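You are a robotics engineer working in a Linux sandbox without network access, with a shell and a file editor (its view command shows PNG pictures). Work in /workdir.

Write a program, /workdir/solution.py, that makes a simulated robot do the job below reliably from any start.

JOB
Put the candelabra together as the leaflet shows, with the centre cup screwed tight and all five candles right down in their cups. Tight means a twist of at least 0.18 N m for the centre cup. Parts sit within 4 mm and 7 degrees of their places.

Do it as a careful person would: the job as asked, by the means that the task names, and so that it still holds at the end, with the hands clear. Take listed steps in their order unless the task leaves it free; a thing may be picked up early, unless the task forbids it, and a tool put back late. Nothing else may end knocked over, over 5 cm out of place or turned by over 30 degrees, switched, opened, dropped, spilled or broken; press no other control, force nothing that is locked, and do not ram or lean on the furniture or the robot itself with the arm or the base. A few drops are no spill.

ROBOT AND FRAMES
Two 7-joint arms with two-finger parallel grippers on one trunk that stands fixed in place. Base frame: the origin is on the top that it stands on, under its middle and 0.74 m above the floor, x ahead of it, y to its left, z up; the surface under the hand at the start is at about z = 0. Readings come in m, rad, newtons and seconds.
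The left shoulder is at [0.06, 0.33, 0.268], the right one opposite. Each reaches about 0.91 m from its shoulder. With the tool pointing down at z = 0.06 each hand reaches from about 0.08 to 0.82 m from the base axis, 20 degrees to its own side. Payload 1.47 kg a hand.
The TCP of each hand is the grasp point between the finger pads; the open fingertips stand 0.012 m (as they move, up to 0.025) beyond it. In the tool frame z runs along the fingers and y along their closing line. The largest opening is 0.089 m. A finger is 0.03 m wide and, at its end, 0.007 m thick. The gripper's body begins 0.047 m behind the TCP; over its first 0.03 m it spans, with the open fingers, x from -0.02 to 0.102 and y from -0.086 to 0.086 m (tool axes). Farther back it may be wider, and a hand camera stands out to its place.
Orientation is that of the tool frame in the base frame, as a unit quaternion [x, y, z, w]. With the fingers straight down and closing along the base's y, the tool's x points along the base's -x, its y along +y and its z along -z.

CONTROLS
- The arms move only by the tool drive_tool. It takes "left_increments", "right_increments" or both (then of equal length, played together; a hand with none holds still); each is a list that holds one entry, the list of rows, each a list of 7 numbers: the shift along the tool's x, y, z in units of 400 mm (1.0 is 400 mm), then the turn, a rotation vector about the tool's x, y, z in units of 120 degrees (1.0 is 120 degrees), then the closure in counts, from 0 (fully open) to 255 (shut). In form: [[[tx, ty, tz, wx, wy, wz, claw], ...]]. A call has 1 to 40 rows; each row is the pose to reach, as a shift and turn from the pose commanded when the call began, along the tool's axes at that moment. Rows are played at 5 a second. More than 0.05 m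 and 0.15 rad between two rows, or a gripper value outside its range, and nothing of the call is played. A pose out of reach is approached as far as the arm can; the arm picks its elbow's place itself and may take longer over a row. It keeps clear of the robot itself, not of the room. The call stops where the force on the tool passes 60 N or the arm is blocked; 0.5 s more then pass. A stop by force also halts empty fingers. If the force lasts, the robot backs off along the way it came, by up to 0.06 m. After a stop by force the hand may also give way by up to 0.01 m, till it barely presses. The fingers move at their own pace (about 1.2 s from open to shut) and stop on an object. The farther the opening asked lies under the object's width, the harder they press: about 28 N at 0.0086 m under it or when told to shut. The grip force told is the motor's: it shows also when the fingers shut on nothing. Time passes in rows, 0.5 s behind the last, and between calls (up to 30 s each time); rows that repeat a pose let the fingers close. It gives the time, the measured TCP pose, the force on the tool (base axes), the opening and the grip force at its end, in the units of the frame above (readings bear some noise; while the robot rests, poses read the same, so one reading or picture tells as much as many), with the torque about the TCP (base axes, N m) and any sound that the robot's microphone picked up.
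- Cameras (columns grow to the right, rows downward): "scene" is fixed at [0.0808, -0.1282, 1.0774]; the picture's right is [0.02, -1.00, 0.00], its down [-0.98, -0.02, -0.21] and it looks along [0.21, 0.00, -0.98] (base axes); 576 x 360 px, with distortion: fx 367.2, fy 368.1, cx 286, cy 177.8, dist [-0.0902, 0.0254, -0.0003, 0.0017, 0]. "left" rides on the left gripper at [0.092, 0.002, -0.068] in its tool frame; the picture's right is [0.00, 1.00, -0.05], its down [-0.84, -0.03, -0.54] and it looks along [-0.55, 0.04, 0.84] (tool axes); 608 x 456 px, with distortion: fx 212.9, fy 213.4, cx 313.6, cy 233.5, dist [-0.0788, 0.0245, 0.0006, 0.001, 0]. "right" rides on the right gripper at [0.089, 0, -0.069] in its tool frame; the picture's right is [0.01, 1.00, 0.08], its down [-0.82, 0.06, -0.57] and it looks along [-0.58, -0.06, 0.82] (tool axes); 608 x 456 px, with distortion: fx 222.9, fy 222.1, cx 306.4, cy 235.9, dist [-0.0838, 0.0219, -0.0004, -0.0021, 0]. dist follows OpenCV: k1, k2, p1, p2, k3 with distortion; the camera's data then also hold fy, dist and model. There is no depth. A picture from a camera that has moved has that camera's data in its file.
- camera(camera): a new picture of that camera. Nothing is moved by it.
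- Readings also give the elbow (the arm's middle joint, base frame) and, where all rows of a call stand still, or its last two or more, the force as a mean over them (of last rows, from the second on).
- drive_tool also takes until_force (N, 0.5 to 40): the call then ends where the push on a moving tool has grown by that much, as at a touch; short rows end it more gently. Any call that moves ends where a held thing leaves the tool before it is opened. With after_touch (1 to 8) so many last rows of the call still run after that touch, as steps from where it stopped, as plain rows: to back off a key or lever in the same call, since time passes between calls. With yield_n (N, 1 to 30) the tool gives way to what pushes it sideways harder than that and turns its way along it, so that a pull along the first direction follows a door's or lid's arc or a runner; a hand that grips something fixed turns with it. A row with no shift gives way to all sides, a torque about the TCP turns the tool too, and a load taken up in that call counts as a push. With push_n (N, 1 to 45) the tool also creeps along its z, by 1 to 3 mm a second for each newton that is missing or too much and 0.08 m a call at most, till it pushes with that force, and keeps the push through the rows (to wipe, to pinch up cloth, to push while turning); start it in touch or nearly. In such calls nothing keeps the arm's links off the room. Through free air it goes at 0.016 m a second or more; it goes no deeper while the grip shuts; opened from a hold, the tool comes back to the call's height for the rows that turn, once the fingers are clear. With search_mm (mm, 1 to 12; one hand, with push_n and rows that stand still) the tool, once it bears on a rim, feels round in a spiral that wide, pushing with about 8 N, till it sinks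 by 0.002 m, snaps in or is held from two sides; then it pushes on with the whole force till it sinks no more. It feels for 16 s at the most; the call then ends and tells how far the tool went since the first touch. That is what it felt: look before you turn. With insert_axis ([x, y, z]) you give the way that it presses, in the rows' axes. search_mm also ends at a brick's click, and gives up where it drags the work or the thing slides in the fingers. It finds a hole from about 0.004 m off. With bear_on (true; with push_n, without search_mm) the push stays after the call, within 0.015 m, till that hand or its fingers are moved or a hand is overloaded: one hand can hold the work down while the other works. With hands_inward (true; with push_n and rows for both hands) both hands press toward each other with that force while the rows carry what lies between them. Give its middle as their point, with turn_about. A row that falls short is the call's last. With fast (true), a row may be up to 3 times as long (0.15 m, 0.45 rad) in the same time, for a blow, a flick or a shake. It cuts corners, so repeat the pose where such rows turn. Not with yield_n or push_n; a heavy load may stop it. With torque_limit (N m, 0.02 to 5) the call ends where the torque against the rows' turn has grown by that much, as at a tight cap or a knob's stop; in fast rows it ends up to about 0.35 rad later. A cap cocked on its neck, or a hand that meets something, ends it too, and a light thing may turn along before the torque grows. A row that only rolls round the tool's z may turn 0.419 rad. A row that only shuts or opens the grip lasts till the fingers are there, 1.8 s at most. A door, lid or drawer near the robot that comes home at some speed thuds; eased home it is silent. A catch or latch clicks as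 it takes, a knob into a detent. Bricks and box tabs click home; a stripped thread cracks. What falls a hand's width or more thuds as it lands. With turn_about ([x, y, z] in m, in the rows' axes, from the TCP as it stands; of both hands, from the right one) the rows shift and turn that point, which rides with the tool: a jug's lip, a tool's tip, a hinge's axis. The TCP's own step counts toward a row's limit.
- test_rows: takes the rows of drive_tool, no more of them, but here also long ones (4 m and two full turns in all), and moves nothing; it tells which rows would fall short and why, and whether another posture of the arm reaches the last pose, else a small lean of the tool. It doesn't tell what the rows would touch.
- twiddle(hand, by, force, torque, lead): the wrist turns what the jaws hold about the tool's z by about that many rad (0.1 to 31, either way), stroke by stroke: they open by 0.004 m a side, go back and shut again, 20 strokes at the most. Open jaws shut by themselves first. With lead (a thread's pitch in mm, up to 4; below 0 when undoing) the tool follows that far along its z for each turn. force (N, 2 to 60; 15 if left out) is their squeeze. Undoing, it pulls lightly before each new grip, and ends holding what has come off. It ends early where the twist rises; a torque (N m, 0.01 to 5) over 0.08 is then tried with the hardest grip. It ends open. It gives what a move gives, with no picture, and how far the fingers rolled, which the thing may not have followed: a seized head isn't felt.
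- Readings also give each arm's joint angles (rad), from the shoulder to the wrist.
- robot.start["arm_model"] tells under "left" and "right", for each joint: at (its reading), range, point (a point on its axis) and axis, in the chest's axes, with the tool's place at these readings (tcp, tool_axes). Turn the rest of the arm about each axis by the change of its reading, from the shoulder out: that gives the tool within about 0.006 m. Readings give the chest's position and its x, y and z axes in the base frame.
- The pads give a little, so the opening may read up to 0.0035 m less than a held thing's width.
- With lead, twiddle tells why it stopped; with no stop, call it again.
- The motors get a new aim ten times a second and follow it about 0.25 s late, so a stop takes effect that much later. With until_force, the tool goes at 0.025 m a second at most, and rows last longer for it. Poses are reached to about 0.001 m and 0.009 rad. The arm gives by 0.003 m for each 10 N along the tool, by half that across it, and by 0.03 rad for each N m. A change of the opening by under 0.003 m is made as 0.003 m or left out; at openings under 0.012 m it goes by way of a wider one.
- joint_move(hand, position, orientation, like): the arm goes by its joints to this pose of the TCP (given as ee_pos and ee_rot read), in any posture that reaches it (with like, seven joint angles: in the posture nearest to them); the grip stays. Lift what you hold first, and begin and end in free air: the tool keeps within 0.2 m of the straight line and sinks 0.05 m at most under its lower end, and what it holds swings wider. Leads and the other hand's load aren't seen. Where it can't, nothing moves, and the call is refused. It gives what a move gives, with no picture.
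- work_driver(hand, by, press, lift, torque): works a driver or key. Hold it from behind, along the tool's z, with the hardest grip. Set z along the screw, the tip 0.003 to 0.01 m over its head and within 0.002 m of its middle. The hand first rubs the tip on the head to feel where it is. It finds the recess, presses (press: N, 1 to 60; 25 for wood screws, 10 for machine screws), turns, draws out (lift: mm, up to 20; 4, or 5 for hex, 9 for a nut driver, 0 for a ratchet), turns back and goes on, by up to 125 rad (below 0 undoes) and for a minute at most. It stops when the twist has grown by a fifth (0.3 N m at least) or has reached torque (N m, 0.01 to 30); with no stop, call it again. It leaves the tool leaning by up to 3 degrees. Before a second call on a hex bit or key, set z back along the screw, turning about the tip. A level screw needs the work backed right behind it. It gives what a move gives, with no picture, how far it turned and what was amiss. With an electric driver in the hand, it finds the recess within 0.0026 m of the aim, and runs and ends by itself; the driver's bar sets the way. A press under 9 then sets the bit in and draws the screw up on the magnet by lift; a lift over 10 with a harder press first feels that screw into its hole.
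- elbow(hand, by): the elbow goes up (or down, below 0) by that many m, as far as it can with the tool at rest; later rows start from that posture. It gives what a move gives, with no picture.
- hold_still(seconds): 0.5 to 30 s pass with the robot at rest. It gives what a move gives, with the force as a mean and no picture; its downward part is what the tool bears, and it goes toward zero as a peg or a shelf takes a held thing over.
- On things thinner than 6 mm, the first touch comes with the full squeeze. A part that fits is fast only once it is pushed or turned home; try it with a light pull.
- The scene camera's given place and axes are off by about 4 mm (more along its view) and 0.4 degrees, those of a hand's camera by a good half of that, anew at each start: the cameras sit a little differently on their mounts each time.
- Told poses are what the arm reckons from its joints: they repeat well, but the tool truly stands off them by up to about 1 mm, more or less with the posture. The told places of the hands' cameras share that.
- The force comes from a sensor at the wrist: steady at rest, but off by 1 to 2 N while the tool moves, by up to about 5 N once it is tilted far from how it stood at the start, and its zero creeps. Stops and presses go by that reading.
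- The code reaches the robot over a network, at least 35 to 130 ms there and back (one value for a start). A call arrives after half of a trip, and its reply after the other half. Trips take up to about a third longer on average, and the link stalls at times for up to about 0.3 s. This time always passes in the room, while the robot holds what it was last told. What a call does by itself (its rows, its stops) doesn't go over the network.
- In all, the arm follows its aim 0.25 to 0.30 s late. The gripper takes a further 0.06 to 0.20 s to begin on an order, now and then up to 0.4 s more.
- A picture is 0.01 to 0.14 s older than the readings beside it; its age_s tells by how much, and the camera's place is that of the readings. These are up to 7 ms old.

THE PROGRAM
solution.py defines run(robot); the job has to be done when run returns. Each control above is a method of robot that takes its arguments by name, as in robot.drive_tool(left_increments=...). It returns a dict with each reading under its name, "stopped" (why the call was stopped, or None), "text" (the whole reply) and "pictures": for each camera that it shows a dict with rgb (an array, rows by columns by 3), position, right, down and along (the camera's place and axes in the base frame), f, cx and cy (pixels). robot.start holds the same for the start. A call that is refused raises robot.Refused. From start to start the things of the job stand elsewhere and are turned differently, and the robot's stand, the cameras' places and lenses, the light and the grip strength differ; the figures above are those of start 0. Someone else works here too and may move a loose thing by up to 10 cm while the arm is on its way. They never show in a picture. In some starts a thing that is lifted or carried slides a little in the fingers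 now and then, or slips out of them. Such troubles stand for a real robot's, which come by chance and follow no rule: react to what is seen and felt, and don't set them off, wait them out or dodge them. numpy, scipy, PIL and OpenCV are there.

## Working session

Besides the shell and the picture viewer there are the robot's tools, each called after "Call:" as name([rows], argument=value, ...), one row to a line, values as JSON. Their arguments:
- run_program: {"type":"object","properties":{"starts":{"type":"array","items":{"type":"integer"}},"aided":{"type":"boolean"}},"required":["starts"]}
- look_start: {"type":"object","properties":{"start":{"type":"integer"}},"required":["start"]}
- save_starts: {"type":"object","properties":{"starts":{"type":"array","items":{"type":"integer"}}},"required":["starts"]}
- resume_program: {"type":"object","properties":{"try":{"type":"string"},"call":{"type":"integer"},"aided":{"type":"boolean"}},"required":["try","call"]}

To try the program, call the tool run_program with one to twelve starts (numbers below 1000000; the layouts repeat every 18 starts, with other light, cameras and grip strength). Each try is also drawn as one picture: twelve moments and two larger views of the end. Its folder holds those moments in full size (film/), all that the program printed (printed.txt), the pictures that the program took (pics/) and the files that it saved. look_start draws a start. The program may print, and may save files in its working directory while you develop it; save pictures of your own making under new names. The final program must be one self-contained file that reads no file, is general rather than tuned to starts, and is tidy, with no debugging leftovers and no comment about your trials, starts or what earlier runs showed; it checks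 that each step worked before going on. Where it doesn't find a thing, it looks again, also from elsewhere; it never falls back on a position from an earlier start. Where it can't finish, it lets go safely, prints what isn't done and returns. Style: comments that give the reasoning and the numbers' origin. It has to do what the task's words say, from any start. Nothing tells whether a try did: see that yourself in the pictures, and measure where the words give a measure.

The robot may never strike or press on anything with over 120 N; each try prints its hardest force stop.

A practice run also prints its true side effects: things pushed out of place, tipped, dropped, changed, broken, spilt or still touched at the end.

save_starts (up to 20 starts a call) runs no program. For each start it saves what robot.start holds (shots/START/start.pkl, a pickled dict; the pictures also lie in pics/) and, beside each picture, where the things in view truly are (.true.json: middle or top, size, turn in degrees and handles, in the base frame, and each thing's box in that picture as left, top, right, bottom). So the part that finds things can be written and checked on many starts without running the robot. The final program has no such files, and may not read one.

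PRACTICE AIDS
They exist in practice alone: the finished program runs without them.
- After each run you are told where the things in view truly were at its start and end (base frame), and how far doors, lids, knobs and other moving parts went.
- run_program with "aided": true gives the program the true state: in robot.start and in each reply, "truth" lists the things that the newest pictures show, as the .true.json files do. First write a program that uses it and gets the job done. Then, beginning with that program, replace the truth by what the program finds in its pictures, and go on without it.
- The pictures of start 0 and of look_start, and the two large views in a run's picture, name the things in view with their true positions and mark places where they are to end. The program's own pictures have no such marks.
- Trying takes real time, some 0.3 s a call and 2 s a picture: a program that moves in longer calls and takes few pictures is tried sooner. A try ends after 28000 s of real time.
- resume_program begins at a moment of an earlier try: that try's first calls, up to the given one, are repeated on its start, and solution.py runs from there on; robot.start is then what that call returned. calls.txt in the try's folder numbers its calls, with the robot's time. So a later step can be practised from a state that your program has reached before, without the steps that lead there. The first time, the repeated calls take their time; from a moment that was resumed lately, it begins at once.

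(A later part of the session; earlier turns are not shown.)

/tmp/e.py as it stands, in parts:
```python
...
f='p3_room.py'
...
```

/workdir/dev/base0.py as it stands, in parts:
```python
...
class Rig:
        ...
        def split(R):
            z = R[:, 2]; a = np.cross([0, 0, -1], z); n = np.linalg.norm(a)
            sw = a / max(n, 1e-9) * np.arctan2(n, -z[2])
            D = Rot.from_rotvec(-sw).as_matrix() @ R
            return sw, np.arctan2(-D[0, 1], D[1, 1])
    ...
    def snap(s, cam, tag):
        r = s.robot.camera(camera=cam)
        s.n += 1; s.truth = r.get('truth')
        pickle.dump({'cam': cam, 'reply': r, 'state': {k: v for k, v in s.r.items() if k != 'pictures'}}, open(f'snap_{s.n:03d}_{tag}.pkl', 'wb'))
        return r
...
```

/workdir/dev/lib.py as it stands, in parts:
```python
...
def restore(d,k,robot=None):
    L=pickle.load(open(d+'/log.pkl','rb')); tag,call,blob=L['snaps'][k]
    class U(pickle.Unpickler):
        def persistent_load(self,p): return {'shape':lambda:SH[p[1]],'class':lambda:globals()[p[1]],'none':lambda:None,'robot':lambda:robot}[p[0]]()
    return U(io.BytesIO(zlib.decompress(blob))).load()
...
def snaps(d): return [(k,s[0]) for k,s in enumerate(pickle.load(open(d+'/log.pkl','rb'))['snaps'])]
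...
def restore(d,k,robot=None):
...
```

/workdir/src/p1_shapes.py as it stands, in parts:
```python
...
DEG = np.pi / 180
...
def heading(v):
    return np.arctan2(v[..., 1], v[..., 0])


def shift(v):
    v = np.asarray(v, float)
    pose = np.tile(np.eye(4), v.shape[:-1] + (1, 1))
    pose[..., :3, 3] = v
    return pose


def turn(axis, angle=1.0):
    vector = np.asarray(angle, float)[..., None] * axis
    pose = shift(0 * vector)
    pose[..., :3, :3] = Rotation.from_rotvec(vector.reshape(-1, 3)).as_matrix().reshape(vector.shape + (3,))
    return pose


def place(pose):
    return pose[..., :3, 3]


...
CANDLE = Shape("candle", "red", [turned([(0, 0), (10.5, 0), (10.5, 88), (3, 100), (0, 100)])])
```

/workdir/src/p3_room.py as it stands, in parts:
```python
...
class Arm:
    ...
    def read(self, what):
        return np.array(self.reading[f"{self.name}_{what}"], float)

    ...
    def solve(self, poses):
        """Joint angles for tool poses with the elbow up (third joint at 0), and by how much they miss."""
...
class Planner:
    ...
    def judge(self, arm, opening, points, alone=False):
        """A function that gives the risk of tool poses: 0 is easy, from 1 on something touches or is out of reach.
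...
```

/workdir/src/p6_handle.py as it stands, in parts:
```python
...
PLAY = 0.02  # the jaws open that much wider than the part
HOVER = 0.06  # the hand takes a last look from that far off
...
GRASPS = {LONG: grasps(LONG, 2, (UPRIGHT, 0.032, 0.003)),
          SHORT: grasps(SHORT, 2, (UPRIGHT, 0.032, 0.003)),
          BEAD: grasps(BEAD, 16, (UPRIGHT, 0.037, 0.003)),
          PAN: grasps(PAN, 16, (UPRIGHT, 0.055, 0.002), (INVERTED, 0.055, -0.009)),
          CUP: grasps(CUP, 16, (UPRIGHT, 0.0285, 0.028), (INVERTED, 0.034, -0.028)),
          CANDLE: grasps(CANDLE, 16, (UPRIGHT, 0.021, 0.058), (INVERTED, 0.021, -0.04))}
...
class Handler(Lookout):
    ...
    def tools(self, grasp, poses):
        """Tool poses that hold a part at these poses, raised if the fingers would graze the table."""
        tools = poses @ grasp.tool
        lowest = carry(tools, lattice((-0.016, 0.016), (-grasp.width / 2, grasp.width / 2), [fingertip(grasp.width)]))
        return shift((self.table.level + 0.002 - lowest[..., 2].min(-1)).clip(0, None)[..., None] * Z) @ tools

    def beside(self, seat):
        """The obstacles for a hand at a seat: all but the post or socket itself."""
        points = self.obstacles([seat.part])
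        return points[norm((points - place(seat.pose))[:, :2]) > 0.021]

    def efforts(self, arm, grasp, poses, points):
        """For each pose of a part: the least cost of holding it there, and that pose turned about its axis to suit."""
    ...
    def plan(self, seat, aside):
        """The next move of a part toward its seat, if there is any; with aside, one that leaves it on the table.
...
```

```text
                                                                                                                                                                                                                                                                                                                                                                                                                                                                                                                                                                                                                                                                                                                                                                                                                                                                                                                                                                                                                                                                                                                                                                                                                                                                                                                                                                                                                                                                                                                                                                                                                                                                                                                                                                                                                                                                                                                                                                                                                                                                 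                                                                                                                                                                                                                                                                                                                                                                                                                                                                                                      
cpu 149 calls 457 views 105

start 26: the program ran to its end; ended at 1142 s after 519 calls; force stops 0; side effects: none; picture: runs/024_start26/film.png
truly, at the start (base frame, m): long branch middle [0.477, 0.19, 0.016], turned -95.0 degrees; spacer bead middle [0.077, -0.06, 0.006], turned 62.0 degrees; short branch middle [0.571, -0.275, 0.016], turned 130.0 degrees; drip pan middle [0.188, -0.052, 0.001], turned 19.0 degrees; drip pan middle [0.358, -0.038, 0.001], turned -116.0 degrees; drip pan middle [0.607, -0.137, 0.001], turned -104.0 degrees; drip pan middle [0.358, 0.117, 0.001], turned -112.0 degrees; red candle middle [0.253, -0.29, 0.049], turned 27.0 degrees; red candle middle [0.226, -0.344, 0.049], turned 67.0 degrees; red candle middle [0.199, -0.398, 0.049], turned -75.0 degrees; red candle middle [0.293, -0.344, 0.049], turned -72.0 degrees; red candle middle [0.266, -0.398, 0.049], turned -26.0 degrees; centre cup middle [0.433, -0.279, 0.012], turned 59.0 degrees; candelabra foot middle [0.387, -0.156, 0.076], turned -135.0 degrees; candle holder block middle [0.253, -0.357, 0.007], turned -117.0 degrees; leaflet middle [0.666, 0.158, 0.128], turned -84.0 degrees
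truly, at the end (base frame, m): long branch middle [0.388, -0.155, 0.111], turned -139.0 degrees; spacer bead middle [0.388, -0.154, 0.117], turned 123.0 degrees; short branch middle [0.387, -0.154, 0.149], turned -50.0 degrees; drip pan middle [0.333, -0.09, 0.152], turned 104.0 degrees; drip pan middle [0.475, -0.079, 0.114], turned 171.0 degrees; drip pan middle [0.3, -0.23, 0.114], turned 48.0 degrees; drip pan middle [0.442, -0.219, 0.152], turned -162.0 degrees; red candle middle [0.475, -0.079, 0.163], turned 136.0 degrees; red candle middle [0.333, -0.089, 0.2], turned 107.0 degrees; red candle middle [0.387, -0.154, 0.22], turned 105.0 degrees; red candle middle [0.301, -0.23, 0.162], turned -17.0 degrees; red candle middle [0.442, -0.22, 0.2], turned -165.0 degrees; centre cup middle [0.387, -0.154, 0.167], turned 159.0 degrees; candle holder block middle [0.253, -0.357, 0.007], turned -117.0 degrees
                                                                                                                                                                                                                                                                                                                                                                                                                                                                                                                                                                                                                                                                                                                                                                                                                                                                                                                                                                                                                                                                                                                                                                                                                                                                                                                                                                                                                                                                                                                                 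                                                                                                                                                                                                                                                                                                                                                                                                                                                                                                                                                                                                                                                                                                                                                                                                                                                                                                                                                                                                                                      
cpu 149 calls 519 views 108

start 32: the program ran to its end; ended at 1522 s after 704 calls; force stops 0; side effects: none; picture: runs/024_start32/film.png
truly, at the start (base frame, m): long branch middle [0.474, -0.023, 0.011], turned 75.0 degrees; spacer bead middle [0.215, -0.269, 0.001], turned -16.0 degrees; short branch middle [0.454, -0.392, 0.011], turned -175.0 degrees; drip pan middle [0.397, -0.063, -0.004], turned 129.0 degrees; drip pan middle [0.232, 0.029, -0.004], turned -65.0 degrees; drip pan middle [0.495, -0.249, -0.004], turned 151.0 degrees; drip pan middle [0.379, 0.143, -0.004], turned 90.0 degrees; red candle middle [0.217, -0.396, 0.044], turned -9.0 degrees; red candle middle [0.213, -0.456, 0.044], turned 168.0 degrees; red candle middle [0.208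, -0.515, 0.044], turned -52.0 degrees; red candle middle [0.275, -0.43, 0.044], turned -19.0 degrees; red candle middle [0.27, -0.49, 0.044], turned -92.0 degrees; centre cup middle [0.191, -0.162, 0.007], turned 73.0 degrees; leaflet middle [0.699, -0.035, 0.123], turned -95.0 degrees; candelabra foot middle [0.369, -0.259, 0.071], turned -67.0 degrees; candle holder block middle [0.243, -0.458, 0.002], turned -95.0 degrees
truly, at the end (base frame, m): long branch middle [0.369, -0.258, 0.106], turned -77.0 degrees; spacer bead middle [0.369, -0.258, 0.112], turned -93.0 degrees; short branch middle [0.369, -0.258, 0.144], turned -167.0 degrees; drip pan middle [0.343, -0.146, 0.108], turned -166.0 degrees; drip pan middle [0.451, -0.239, 0.146], turned -74.0 degrees; drip pan middle [0.395, -0.371, 0.109], turned 140.0 degrees; drip pan middle [0.286, -0.278, 0.146], turned -9.0 degrees; red candle middle [0.344, -0.147, 0.157], turned 49.0 degrees; red candle middle [0.287, -0.277, 0.195], turned 113.0 degrees; red candle middle [0.37, -0.259, 0.215], turned -55.0 degrees; red candle middle [0.395, -0.37, 0.157], turned 60.0 degrees; red candle middle [0.452, -0.239, 0.195], turned -121.0 degrees; centre cup middle [0.369, -0.258, 0.162], turned -98.0 degrees; candle holder block middle [0.243, -0.458, 0.002], turned -95.0 degrees
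                                                                                                                                                                                                                                                                                                                                                                                                                                                                                                                                                                                                                                                                                                                                                                                                                                                                                                                                                                                                                                                                                                                                                                                                                                                                                                                                                                                                                                                                                                                                                                                                                                                                                                                                                                                                                                                                                                                                                                                                                                                                                                                                                                                                                                                                                                                                                                                                                                                                                                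                                                                       
cpu 221 calls 703 views 137

start 33: the program ran to its end; ended at 1028 s after 447 calls; force stops 0; side effects: none; picture: runs/024_start33/film.png
truly, at the start (base frame, m): long branch middle [0.585, 0.228, 0.012], turned -129.0 degrees; spacer bead middle [0.271, 0.312, 0.002], turned -80.0 degrees; short branch middle [0.331, -0.186, 0.012], turned 111.0 degrees; drip pan middle [0.412, 0.258, -0.003], turned -40.0 degrees; drip pan middle [0.559, 0.407, -0.003], turned -20.0 degrees; drip pan middle [0.39, -0.044, -0.003], turned 8.0 degrees; drip pan middle [0.384, 0.396, -0.003], turned 111.0 degrees; red candle middle [0.195, 0.007, 0.045], turned -156.0 degrees; red candle middle [0.152, -0.035, 0.045], turned -108.0 degrees; red candle middle [0.108, -0.077, 0.045], turned 28.0 degrees; red candle middle [0.215, -0.057, 0.045], turned -50.0 degrees; red candle middle [0.172, -0.099, 0.045], turned -96.0 degrees; centre cup middle [0.246, 0.115, 0.014], turned -109.0 degrees; candelabra foot middle [0.375, 0.105, 0.072], turned -120.0 degrees; candle holder block middle [0.172, -0.056, 0.003], turned -136.0 degrees; leaflet middle [0.728, 0.128, 0.124], turned -135.0 degrees
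truly, at the end (base frame, m): long branch middle [0.376, 0.104, 0.107], turned -31.0 degrees; spacer bead middle [0.376, 0.104, 0.113], turned -45.0 degrees; short branch middle [0.376, 0.105, 0.145], turned 58.0 degrees; drip pan middle [0.277, 0.164, 0.109], turned 64.0 degrees; drip pan middle [0.421, 0.177, 0.147], turned 116.0 degrees; drip pan middle [0.474, 0.044, 0.11], turned -46.0 degrees; drip pan middle [0.33, 0.033, 0.147], turned -57.0 degrees; red candle middle [0.474, 0.045, 0.158], turned -53.0 degrees; red candle middle [0.33, 0.033, 0.196], turned 17.0 degrees; red candle middle [0.376, 0.105, 0.216], turned -95.0 degrees; red candle middle [0.278, 0.164, 0.158], turned -82.0 degrees; red candle middle [0.422, 0.176, 0.196], turned 51.0 degrees; centre cup middle [0.376, 0.105, 0.163], turned -159.0 degrees; wax taper tin middle [0.341, -0.406, 0.057], turned -175.0 degrees; silver polish tin middle [0.319, -0.526, 0.042], turned -75.0 degrees
                                                                                                                                                                                                                                                                                                                                                                                                                                                                                                                                                                                                                                                                                                                                                                                                                                                                                                                                                                                                                                                                                                                                                                                                                                                                                                                                                                                                                                                                          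                                                                                                                                                                                                                                                                                                                                                                                                                                                                                                                                                                                                                                                                                                                                                                                                                                                                                                                                                                                                                                                                                             
cpu 140 calls 447 views 106

start 35: the program ran to its end; ended at 1471 s after 660 calls; force stops 0; side effects: none; picture: runs/024_start35/film.png
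truly, at the start (base frame, m): long branch middle [0.671, 0.184, 0.013], turned -125.0 degrees; spacer bead middle [0.313, 0.276, 0.003], turned 80.0 degrees; short branch middle [0.399, -0.106, 0.013], turned -151.0 degrees; drip pan middle [0.565, 0.366, -0.003], turned 16.0 degrees; drip pan middle [0.548, 0.264, -0.003], turned 94.0 degrees; drip pan middle [0.68, 0.379, -0.003], turned 43.0 degrees; drip pan middle [0.372, 0.21, -0.003], turned -117.0 degrees; red candle middle [0.264, 0.011, 0.046], turned -29.0 degrees; red candle middle [0.216, -0.025, 0.046], turned -160.0 degrees; red candle middle [0.167, -0.06, 0.046], turned -15.0 degrees; red candle middle [0.275, -0.056, 0.046], turned -118.0 degrees; red candle middle [0.227, -0.091, 0.046], turned -110.0 degrees; centre cup middle [0.33, 0.028, 0.009], turned 139.0 degrees; candelabra foot middle [0.445, 0.13, 0.072], turned -85.0 degrees; candle holder block middle [0.233, -0.049, 0.004], turned -144.0 degrees; leaflet middle [0.821, 0.111, 0.124], turned -130.0 degrees
truly, at the end (base frame, m): long branch middle [0.447, 0.13, 0.108], turned -85.0 degrees; spacer bead middle [0.447, 0.13, 0.114], turned 62.0 degrees; short branch middle [0.446, 0.13, 0.146], turned 5.0 degrees; drip pan middle [0.362, 0.123, 0.148], turned -70.0 degrees; drip pan middle [0.437, 0.245, 0.11], turned 28.0 degrees; drip pan middle [0.532, 0.137, 0.148], turned 25.0 degrees; drip pan middle [0.457, 0.015, 0.11], turned -21.0 degrees; red candle middle [0.456, 0.017, 0.159], turned -2.0 degrees; red candle middle [0.363, 0.122, 0.197], turned -86.0 degrees; red candle middle [0.449, 0.13, 0.218], turned 79.0 degrees; red candle middle [0.438, 0.244, 0.159], turned -134.0 degrees; red candle middle [0.532, 0.138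, 0.197], turned -65.0 degrees; centre cup middle [0.446, 0.13, 0.164], turned 70.0 degrees; silver polish tin middle [0.238, -0.451, 0.043], turned -179.0 degrees; wax taper tin middle [0.363, -0.419, 0.058], turned -98.0 degrees
                                                                                                                                                                                                                                                                                                                                                                                                                                                                                                                                                                                                                                                                                                                                                                                                                                                                                                                                                                                                                                                                                                                                                                                                                                                                                                                                                                                                                                                                                                                                                                                                                                                                                                                                                                                                                                                                                                                                                                                                                                                                                                                                                                                                                                                         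                                                                                                                                                                                                                                                                                                              
cpu 209 calls 659 views 157
```

```bash
cd /workdir && cat > dev/troubles.sh <<'E'
#!/bin/bash
for d in "$@"; do echo "== $d: $(grep -E 'TROUBLE|Stopped|Not done|put together|Error' $d/printed.txt | sed -e 's/ \[snap.*//; s/ *TROUBLE //; s/the //g; s/: it found.*//; s/centre //; s/drip //; s/ branch//' | sort | uniq -c | sed 's/^ *//' | tr '\n' ';') | $(grep -E '^\* (plan.*(carry|drag)|nudge)' $d/printed.txt | awk '{print $2,$4,$(NF-1)}' | tr '\n' ',' | sed 's/plan //g')"; done
E
chmod +x dev/troubles.sh; dev/troubles.sh runs/024_start*; cat > /tmp/a.py <<'E'
exec(open('dev/lib.py').read())
d='runs/024_start3'
k=[k for k,t in snaps(d) if t.startswith('neither hand gets at the candle')][0]
job,seat=restore(d,k-1); p=seat.part; print(place(seat.pose))
_p=pinch
for arm in job.arms:
    g=GRASPS[CANDLE][0]
    c,pose=job.efforts(arm,g,seat.pose[None],job.beside(seat)); tool=job.tools(g,pose[0]); print(arm.name,c,heading(tool[:3,0])/DEG,arm.solve(tool[None]))
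    for way in (0*Z,-HOVER*tool[:3,2],2*HOVER*Z):
        out=[]
        def pinch(g,mg): r=_p(g,mg); out.append(np.sum(r)); return r
        print('  ',job.judge(arm,g.width+PLAY,job.beside(seat),alone=True)((shift(way)@tool)[None]),np.array(out))
        pinch=_p
print(job.arms[0].range)
E
python3 /tmp/a.py
```

```text
== runs/024_start14: 1 The candelabra is put together.;1 candle slipped out of right hand;1 left arm refused a move;1 no free way for left hand; | short carry,centre carry,bead carry,drip carry,drip carry,candle carry,candle carry,candle carry,candle carry,candle carry,
== runs/024_start16: 1 The candelabra is put together.;1 bead slipped out of right hand;2 no free way for left hand; | bead carry,candle carry,candle carry,candle carry,candle carry,
== runs/024_start17: 1 The candelabra is put together.;1 right hand met something on its way to pan; | centre carry,centre carry,
== runs/024_start18: 1 The candelabra is put together.;1 cup does not get tight;1 neither hand gets at long; | centre carry,long carry,candle carry,candle carry,candle carry,candle carry,candle carry,
== runs/024_start19: 1 The candelabra is put together.;1 no free way for left hand;1 pan is not between fingers as it should be;1 right arm refused a move; | bead carry,centre carry,centre carry,long carry,drip carry,
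== runs/024_start21: 1 Not done: a candle is not in its place; a candle is not in its place; a candle is not in its place; a candle is not in its place;1 Stopped: neither hand gets at candle;11 left arm refused a move;1 long is not where it was;10 neither hand gets at candle;1 neither hand gets at short;9 no free way for left hand;1 short slipped out of left hand; | drip carry,long carry,bead carry,short carry,nudge branch 0.02],nudge branch 0.02],nudge branch 0.02],nudge branch 0.02],short drag,short carry,centre carry,drip carry,drip carry,candle carry,nudge from 0.02],nudge from 0.01],
== runs/024_start22: 1 The candelabra is put together.;1 pan is not between fingers as it should be; | candle carry,candle carry,
== runs/024_start26: 1 The candelabra is put together.; | centre carry,bead carry,drip carry,drip carry,candle carry,candle carry,candle carry,candle carry,
== runs/024_start3: 1 Not done: a candle is not in its place; a candle is not in its place; a candle is not in its place; a candle is not in its place;1 Stopped: neither hand gets at candle;9 left arm refused a move;12 neither hand gets at candle;9 no free way for left hand;2 no way to place of pan;1 pan slipped out of left hand; | drip carry,long carry,bead carry,short carry,centre carry,drip carry,drip carry,candle carry,
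== runs/024_start32: 1 The candelabra is put together.;1 left arm refused a move;1 long slipped out of left hand;3 no free way for left hand;1 pan slipped out of right hand;1 short is not where it was; | short carry,short carry,centre carry,bead carry,drip carry,drip carry,candle carry,candle carry,candle carry,candle carry,candle carry,
== runs/024_start33: 1 The candelabra is put together.;1 pan slipped out of left hand; | drip carry,candle carry,
== runs/024_start35: 1 The candelabra is put together.;4 left hand was held up;1 right arm refused a move;2 right hand met something on its way to pan; | centre carry,centre carry,centre carry,drip carry,
[ 0.23 -0.31  0.12]
left [10.47] 115.13329692769295 (array([[ 1.31,  0.74,  0.  ,  1.06, -0.  ,  1.34, -2.96]]), array([0.]))
   [1.31] [0.63 0.   0.   0.   0.29 0.   0.   0.   0.   0.   0.   1.11]
   [1.23] [0.63 0.   0.   0.   0.26 0.   0.   0.   0.   0.   0.   1.02]
   [9.88] [0.92 0.   0.   0.   0.08 0.   0.   0.   0.   0.  ]
right [11.21] 70.13329692769291 (array([[ 0.11, -1.21,  0.  ,  2.93,  0.  ,  1.42, -1.12]]), array([0.]))
   [2.12] [0.24 2.11 0.   0.   0.   0.   0.   0.   0.   0.   0.   0.  ]
   [0.98] [0.01 0.98 0.   0.   0.   0.   0.   0.   0.   0.   0.   0.  ]
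   [0.25] [0.   0.25 0.   0.   0.   0.   0.   0.   0.   0.   0.   0.  ]
[[-3.05  3.05]
 [-2.02  2.06]
 [-3.05  3.05]
 [-0.05  3.16]
 [-3.05  3.05]
 [-1.66  3.11]
 [-3.05  3.05]]
```

```bash
cd /workdir && cat > /tmp/a.py <<'E'
exec(open('dev/lib.py').read())
done=set()
for d in sorted(glob.glob('runs/02[134]_start*'),reverse=True):
    n=int(d.split('start')[1])%18
    ks=[k for k,t in snaps(d) if t=='advance']
    if n in done or not ks: continue
    done.add(n); job,seat=restore(d,ks[0]); base=job.foot.pose; s='%2d '%n
    for q in (0,90):
      for dq in (-8,0,8):
        job.foot.pose=base@turn(Z,(q+dq)*DEG); before=[x.part.pose for x in job.seats]; c=[]
        for x in job.seats:
            c.append(min(job.efforts(a,GRASPS[x.part.shape][0],x.pose[None],job.beside(x))[0][0] for a in job.arms)); x.part.pose=x.pose
        for x,b in zip(job.seats,before): x.part.pose=b
        s+=' %.2f(#%d)'%(max(c),np.argmax(c))
      s+=' |'
    print(s,flush=True)
E
python3 /tmp/a.py
```

```text
17  0.09(#5) 0.17(#5) 0.12(#5) | 0.09(#4) 0.08(#4) 0.09(#6) |
15  0.07(#2) 0.08(#6) 0.08(#6) | 0.07(#0) 0.10(#4) 0.10(#4) |
14  1.02(#11) 1.01(#11) 10.59(#7) | 0.53(#7) 10.97(#9) 10.89(#9) |
 3  1.18(#9) 10.64(#9) 10.54(#9) | 1.24(#10) 1.21(#10) 10.43(#6) |
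 8  0.09(#4) 0.09(#4) 0.10(#4) | 0.09(#5) 0.09(#11) 0.09(#11) |
 4  0.08(#6) 0.09(#5) 0.17(#5) | 0.10(#4) 0.09(#4) 0.09(#4) |
 1  0.11(#9) 0.11(#9) 0.11(#9) | 0.10(#10) 0.10(#10) 0.10(#10) |
 0  0.74(#7) 0.61(#7) 0.48(#7) | 1.20(#5) 0.95(#5) 0.73(#5) |
16  0.10(#10) 0.09(#10) 0.08(#10) | 0.12(#8) 0.09(#4) 0.09(#4) |
 6  0.10(#5) 0.09(#5) 0.09(#9) | 0.08(#6) 0.08(#8) 0.09(#8) |
 2  0.33(#6) 0.42(#6) 0.20(#10) | 0.58(#4) 0.77(#4) 0.52(#8) |
12  0.34(#9) 0.46(#9) 0.14(#5) | 0.14(#6) 0.14(#6) 0.13(#6) |
 9  0.11(#5) 0.11(#5) 0.11(#9) | 0.10(#6) 0.10(#6) 0.10(#6) |
 7  10.41(#9) 0.18(#5) 0.24(#5) | 0.11(#10) 0.11(#8) 0.24(#8) |
 5  0.08(#10) 0.08(#10) 0.08(#10) | 0.09(#8) 0.09(#8) 0.09(#8) |
13  0.42(#6) 0.20(#10) 0.25(#10) | 0.73(#4) 0.49(#8) 0.63(#8) |
11  0.08(#10) 0.07(#10) 0.07(#10) | 0.09(#4) 0.08(#8) 0.08(#8) |
10  0.26(#6) 0.35(#6) 0.45(#6) | 0.29(#4) 0.42(#4) 0.59(#4) |
```

View /workdir/runs/024_start19/film.png

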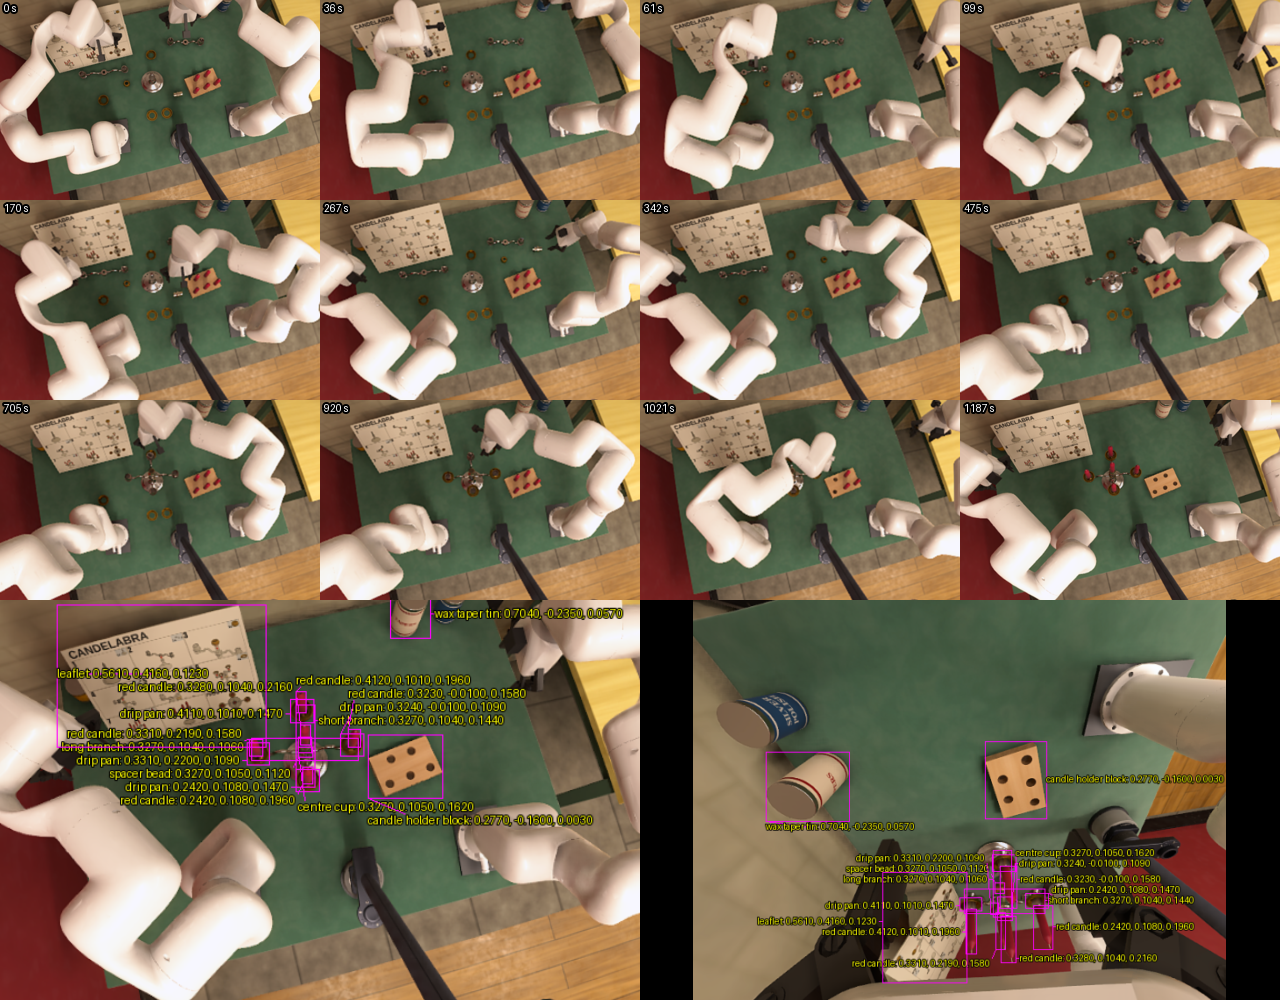

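```bash
cd /workdir && ls runs/024_start19 runs/024_start19/film start0 start0/pics; cat shots/0/pics/*scene.true.json | head -c 1500
```

```text
runs/024_start19:
calls.txt
film
film.png
log.pkl
pics
printed.txt
solution.py

runs/024_start19/film:
00_0s.png
01_36s.png
02_61s.png
03_99s.png
04_170s.png
05_267s.png
06_342s.png
07_475s.png
08_705s.png
09_920s.png
10_1021s.png
11_1187s.png

start0:
pics

start0/pics:
000_left.json
000_left.png
000_right.json
000_right.png
000_scene.json
000_scene.png
{"time_s": 0.0, "things": [{"name": "long branch", "centre": [0.542, -0.089, 0.021], "size": [0.268, 0.038, 0.042], "yaw": -79.0, "tilt": 0, "foot_top_z": [0.0, 0.042], "box": [235, 90, 314, 115]}, {"name": "spacer bead", "centre": [0.355, -0.292, 0.011], "size": [0.037, 0.037, 0.022], "yaw": 14.0, "tilt": 0, "foot_top_z": [0.0, 0.022], "box": [336, 157, 348, 169]}, {"name": "short branch", "centre": [0.596, -0.434, 0.021], "size": [0.208, 0.038, 0.042], "yaw": 168.0, "tilt": 0, "foot_top_z": [0.0, 0.042], "box": [375, 112, 384, 120]}, {"name": "drip pan", "centre": [0.24, 0.102, 0.005], "size": [0.056, 0.056, 0.011], "yaw": -178.0, "tilt": 0, "foot_top_z": [0.0, 0.011], "box": [198, 189, 218, 208]}, {"name": "drip pan", "centre": [0.284, -0.046, 0.005], "size": [0.056, 0.056, 0.011], "yaw": 91.0, "tilt": 0, "foot_top_z": [0.0, 0.011], "box": [249, 175, 268, 194]}, {"name": "drip pan", "centre": [0.232, -0.263, 0.005], "size": [0.056, 0.056, 0.011], "yaw": 28.0, "tilt": 0, "foot_top_z": [0.0, 0.011], "box": [322, 194, 341, 213]}, {"name": "drip pan", "centre": [0.223, 0.01, 0.005], "size": [0.056, 0.056, 0.011], "yaw": 157.0, "tilt": 0, "foot_top_z": [0.0, 0.011], "box": [229, 195, 248, 215]}, {"name": "red candle", "centre": [0.269, -0.376, 0.054], "size": [0.021, 0.021, 0.1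], "yaw": -132.0, "tilt": 0, "foot_top_z": [0.004, 0.104], "box": [367, 183, 380, 195]}, {"name": "red candle", "centre": [0.278, -0.436, 0.054], "size": [0.021, 0.021, 0.1], "yaw": -47.0, "tilt": 0, "foo
```

```bash
cd /workdir && wc -l src/*.py && cat src/p7_job.py
```

```text
  222 src/p1_shapes.py
  236 src/p2_edges.py
  376 src/p3_room.py
  169 src/p4_find.py
  240 src/p5_look.py
  310 src/p6_handle.py
  294 src/p7_job.py
 1847 total


# ---------------------------------------------------------------------------
# The job
# ---------------------------------------------------------------------------

SEATED = 2.5 * MM  # a part no higher than this is down; the job allows 4 mm
THREAD = 5.3 * MM  # the centre cup drops onto its stud till this much is left to screw
# Twists in N m. The job asks for 0.18, and the wrist reads to about 0.03.
TIGHT, TIGHTEST = 0.21, 0.26


class Job(Handler):
    def __init__(self, robot):
        super().__init__(robot)
        self.seats, self.tight = [], False

    def lay_out(self):
        """The seats in the leaflet's order. Candles go from low to high; of like parts, those by the foot go first."""
        nearest = sorted(self.things, key=lambda thing: norm(thing.middle - self.foot.middle))
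        (long,), (short,), pans, (bead,), candles, (cup,) = ([t for t in nearest if t.shape is shape] for shape in KIT)
        stack = ((long, 0.095, 0), (bead, 0.111, 0), (short, 0.133, np.pi / 2), (cup, 0.149, 0))
        seats = [Seat(part, self.foot, shift(z * Z) @ turn(Z, yaw), STUD_TOP - z) for part, z, yaw in stack]
        sockets = [(long, -0.115), (long, 0.115), (short, -0.085), (short, 0.085)]
        for parts, z in ((pans, 0.0178), (candles, 0.022)):
            seats += [Seat(part, base, shift([x, 0, z]), 0.042 - z) for part, (base, x) in zip(parts, sockets)]
        return seats + [Seat(candles[4], cup, shift(0.026 * Z), 0.02)]

    def access(self, part):
        return self.takings(part)[0].cost

    def rehearse(self):
        """For each seat, the risk of picking its part up once all the earlier ones are in place, and the seat's pose."""
        before, results = [seat.part.pose for seat in self.seats], []
        for seat in self.seats:
            results.append((self.access(seat.part), seat.pose))
            seat.part.pose = seat.pose
        for seat, pose in zip(self.seats, before):
            seat.part.pose = pose
        return results

    def prepare(self):
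        """Find everything, choose the way of the long branch, stand up what lies and move what it would overhang."""
        self.take_stock()
        self.seats, options = self.lay_out(), []
        for _ in range(2):
            self.foot.pose = self.foot.pose @ turn(Z, np.pi / 2)
            options.append((self.rehearse(), self.foot.pose))
        results, self.foot.pose = min(options, key=lambda option: sum(min(risk, 1) for risk, _ in option[0]))
        for seat, (risk, pose) in zip(self.seats, results):
            if not upright(seat.part) or risk > self.access(seat.part) + 0.4:
                self.persist(self.set_aside, Seat(seat.part, self.foot, inv(self.foot.pose) @ pose, seat.depth))

    def persist(self, step, seat):
        """Repeat a step till it reports success, and look things over after each mishap."""
        self.mishaps, trouble = 0, None
        for arm in self.arms:
            arm.tried = []
        for _ in range(12):
            try:
                if trouble:
                    self.recover(seat)
                trouble = None
                if step(seat):
                    return
            except Trouble as mishap:
                self.mishaps, trouble = self.mishaps + 1, mishap
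        raise Hopeless(str(trouble or f"no progress with the {seat.part.shape.name}"))

    def recover(self, seat):
        """Empty the hands, and see where the stand and the part are now."""
        part = seat.part
        self.free_hands()
        self.regain_stand()
        if part in self.built:
            return
        last = part.pose
        if norm((part.middle - place(seat.pose))[:2]) < 0.04 and self.gauge(seat, self.circle_seat(seat)) is not None:
            return
        part.pose = rested(part.shape, last, self.table.level)
        part.pose = self.find_again(part)

    def relocate(self, part, move):
        if move.kind == "carry":
            self.pick(part, move)
            self.set_down(move.arm, move.goal)
        elif move.kind == "drag":
            self.drag(part, move)
        elif self.mishaps > 1 and not (part.shape is CANDLE and upright(part)):
            self.nudge(part)
        else:  # further looks may show more room round it
            raise NoWay(f"neither hand gets at the {part.shape.name}")
        if move.kind != "carry" or not upright(part):  # it may trail behind, roll or topple
            part.pose = self.find_again(part)

    def set_aside(self, seat):
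        self.relocate(seat.part, self.plan(seat, aside=True))
        return upright(seat.part)

    def advance(self, seat):
        """Bring a part one move nearer to its seat. Tells whether it sits there."""
        part = seat.part
        if part in self.built:
            return True
        move = self.plan(seat, aside=False)
        arm = move.arm
        if seat.grips and arm:
            self.take(part, move)
            down = self.lower(arm, seat, shift(place(seat.pose) - place(part.pose)) @ arm.aim)
        elif move.kind == "fit":
            self.pick(part, move)
            down = self.insert(arm, seat, inv(seat.pose) @ move.goal)
        else:
            self.relocate(part, move)
            return False
        if part.shape is CUP:
            self.run_down(arm)
        self.let_go(arm)
        if down:
            self.gauge(seat, [arm.look()])
        if part not in self.built:
            raise Trouble(f"the {part.shape.name} does not sit in its place")
        return True

    def circle_seat(self, seat):
        return self.circle(carry(seat.pose, seat.part.shape.high[2] * Z), [0.2] * 3)

    def gauge(self, seat, views):
        """How far above its seat a part is seen, or None if it isn't there. If it is down, it counts as built in."""
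        part = seat.part
        if not self.sight_stand(views):
            raise Trouble("the stand is not where it was")
        guess = Thing(part.shape, seat.pose @ turn(Z, heading((inv(seat.pose) @ part.pose)[:3, 0])))
        others = [thing for thing in self.things if thing is not part]
        # One picture can't tell a candle's lean from its height. A branch has play on the square post.
        sway = span(6 * DEG * (part.shape is CANDLE and len(views) > 1), 1.5 * DEG)
        trials = lattice(np.arange(-3 * MM, seat.depth + 4 * MM, MM), sway, sway,
                         span(6 * DEG * (part.shape in BRANCHES), 0.75 * DEG))
        motions = shift(trials[:, :1] * Z) @ about(carry(seat.pose, 0.01 * Z), turn(trials[:, 1:]))
        guess.pose = motions[agreement([guess], views, motions, others, blur=0.8).argmax()] @ guess.pose
        lean = DEG * (part.shape is CANDLE)  # a candle has that much play in its socket
        refine([guess], views, [0.1 * MM, 0.1 * MM, MM, lean, lean, 0], others, frame=seat.pose @ shift(0.01 * Z), reaches=(3, 2, 1.5))
        self.built = [thing for thing in self.built if thing is not part]
        if agreement([guess], views, others=others)[0] < 0.25:
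            return None
        part.pose, rise = guess.pose, (place(guess.pose) - place(seat.pose))[2]
        if rise < SEATED:
            part.pose = shift(place(seat.pose) - place(part.pose)) @ part.pose
            self.built.append(part)
        return rise

    def sight_seat(self, arm, seat, above):
        """With the part in the hand, measure both it and its seat in the same pictures, so that their errors cancel."""
        part, views = arm.held, []
        for side in (-0.03, 0.03):  # from straight above, the part would hide its seat
            with contextlib.suppress(NoWay):
                self.travel(arm, above @ shift(side * Y))
                views.append(arm.look())
        if not views:
            raise NoWay(f"no way to the place of the {part.shape.name}")
        self.sight_held(arm, views[-1])
        for view in views:
            view.load = Thing(part.shape, view.tool @ arm.grip)
        self.things.remove(part)
        there = self.sight_stand(views)
        self.things.append(part)
        if not there:
            raise Trouble("the stand is not where it was")
        copies, mouth = [copy.copy(thing) for thing in self.built], carry(seat.pose, seat.depth * Z)
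        refine(copies, [view.near(mouth, 0.025) for view in views], [MM, MM, MM, 0, 0, 0], reaches=(3, 2, 1.5))
        return shift(place(copies[0].pose) - place(self.built[0].pose)) @ seat.pose

    def insert(self, arm, seat, spin):
        """Put the held part on its seat. Tells whether it got down; only a candle is left where it sticks."""
        for swivel in (0, 5 * DEG, -5 * DEG):  # the post may face a little otherwise than it seemed
            above = shift((seat.depth + 0.045) * Z) @ seat.pose @ spin @ arm.grasp.tool
            target = self.sight_seat(arm, seat, above) @ spin @ turn(Z, swivel)
            home = target @ inv(arm.grip)
            self.travel(arm, shift((seat.depth + 0.02) * Z) @ home)
            down = self.lower(arm, seat, shift(THREAD * (seat.part.shape is CUP) * Z) @ home)
            if down or seat.grips:
                return down
            arm.move(shift((place(above) - place(arm.pose))[2] * Z) @ arm.pose)
        raise Trouble(f"the {seat.part.shape.name} does not go on")

    def lower(self, arm, seat, home):
        """Lower the held part onto its seat, feeling round wherever it rests on a rim. Tells whether it got down."""
        def rise():
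            return (place(arm.pose) - place(home))[2]

        if seat.part.shape is not CANDLE:
            pushes, wring = (5, 7, 9, 11, 13), 0
        elif seat.base.shape is CUP:  # here the foot takes any push, while a twist might loosen the cup
            pushes, wring = (12, 20, 28, 36, 45, 45), 0
        else:  # from about 13 N on a branch's end the stand would tip; wringing gets a tight candle in with less
            pushes, wring = (8, 8, 10, 10, 12, 12, 14, 16), 12 * DEG
        arm.feel(shift(-4 * MM * Z) @ home, 3, step=1.5 * MM)
        for push in pushes:
            before = rise()
            if before < SEATED and not seat.grips:
                break
            arm.press(push, 4.8 if wring else 3, wring)
            stalled = rise() > before - 1.5 * MM
            if stalled and rise() < SEATED:
                break
            if stalled and not seat.grips:
                arm.press(min(push, 8), 0.4, search_mm=3, insert_axis=(-arm.aim[2, :3]).tolist())
        down = rise() < SEATED
        if seat.grips:
            arm.press(1, 1.6)  # takes the strain off the arm
        return down

    def run_down(self, arm):
        """Spin the cup down its thread with a light grip."""
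        arm.held = None
        arm.open_to(arm.width + 0.01)
        arm.move(plumb(arm, place(self.foot.pose) * (1, 1, 0) + place(arm.pose) * Z))
        # The stud is an M8, of 1.25 mm pitch, and takes a good four turns.
        for _ in range(4):
            if arm.note(self.robot.twiddle(hand=arm.name, by=4 * np.pi, force=15, lead=1.25, torque=0.08)):
                return
        raise Trouble("the centre cup turns without end")

    def tighten(self, seat):
        """Twist the cup by its collar, where the pads have most leverage, and read the torque at the wrist."""
        points = self.beside(seat)
        arm = min(self.arms, key=lambda arm: self.efforts(arm, GRASPS[CUP][0], seat.pose[None], points)[0][0])
        # The jaws close across the short branch, whose bows rise beside the collar.
        tools = seat.pose @ turn(Z, np.array([100, -80]) * DEG) @ shift((0.0155 + fingertip(0.034)) * Z) @ DOWN
        risk = self.judge(arm, 0.046, points, alone=True)
        tool = tools[(risk(tools) + risk(tools @ turn(Z, 24 * DEG)) + 0.1 * arm.miss(tools)).argmin()]
        arm.open_to(0.046)
        self.travel(arm, shift(HOVER * Z) @ tool)
        if arm.feel(tool, 5):
            raise Trouble("the hand met something beside the centre cup")
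        idle, twists = arm.read("moment")[2], [0]
        arm.open_to(0)
        # By its own weight the foot may hold on the cloth to 0.2 N m only, so the hand presses it down.
        # Too much of that uses up the pads' friction; later tries vary it.
        push = (14, 22, 8)[self.mishaps % 3]
        arm.drive(np.array([arm.aim] * 5), push_n=push, bear_on=True)
        while len(twists) < 9 and np.mean(twists[-2:]) < TIGHTEST:
            arm.drive(np.array([arm.aim @ turn(Z, 3 * DEG)] * 3), push_n=push, bear_on=True)
            twists.append(arm.read("moment")[2] - idle)
            self.tight |= bool(np.mean(twists[-2:]) > TIGHT)
        arm.press(1, 1.6)
        self.let_go(arm)
        if not self.sight_stand([arm.look()]):
            self.regain_stand()
        if not self.tight:
            raise Trouble("the centre cup does not get tight")
        return True

    def inspect(self):
        """Look the candles over once more; the rest is locked by them and by the cup. What seems amiss gets a closer look."""
        views = self.circle(carry(self.foot.pose, 0.2 * Z), [0.25] * 3)
        for seat in self.seats:
            if seat.part.shape is CANDLE:
                self.gauge(seat, views)
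            if seat.part not in self.built:
                self.gauge(seat, self.circle_seat(seat))

    def work(self):
        self.prepare()
        for _ in range(3):
            for seat in self.seats:
                self.persist(self.advance, seat)
                if seat.part.shape is CUP and not self.tight:
                    self.persist(self.tighten, seat)
            self.inspect()
            if not self.undone():
                return

    def undone(self):
        loose = [f"a {seat.part.shape.name} is not in its place" for seat in self.seats if seat.part not in self.built]
        return (loose if self.seats else ["nothing is put together"]) + ["the centre cup is not tight"] * (not self.tight)

    def withdraw(self):
        """Leave the hands empty and well clear of the work."""
        with contextlib.suppress(Trouble):
            self.free_hands()
        for arm in self.arms if self.built else ():
            with contextlib.suppress(Trouble):
                self.park(arm, np.array([(*thing.middle, thing.shape.radius) for thing in self.built]))


def run(robot):
    job = Job(robot)
    try:
        job.work()
    except (Trouble, Hopeless) as trouble:
        print("Stopped:", trouble)
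    job.withdraw()
    print("Not done: " + "; ".join(job.undone()) if job.undone() else "The candelabra is put together.")
```

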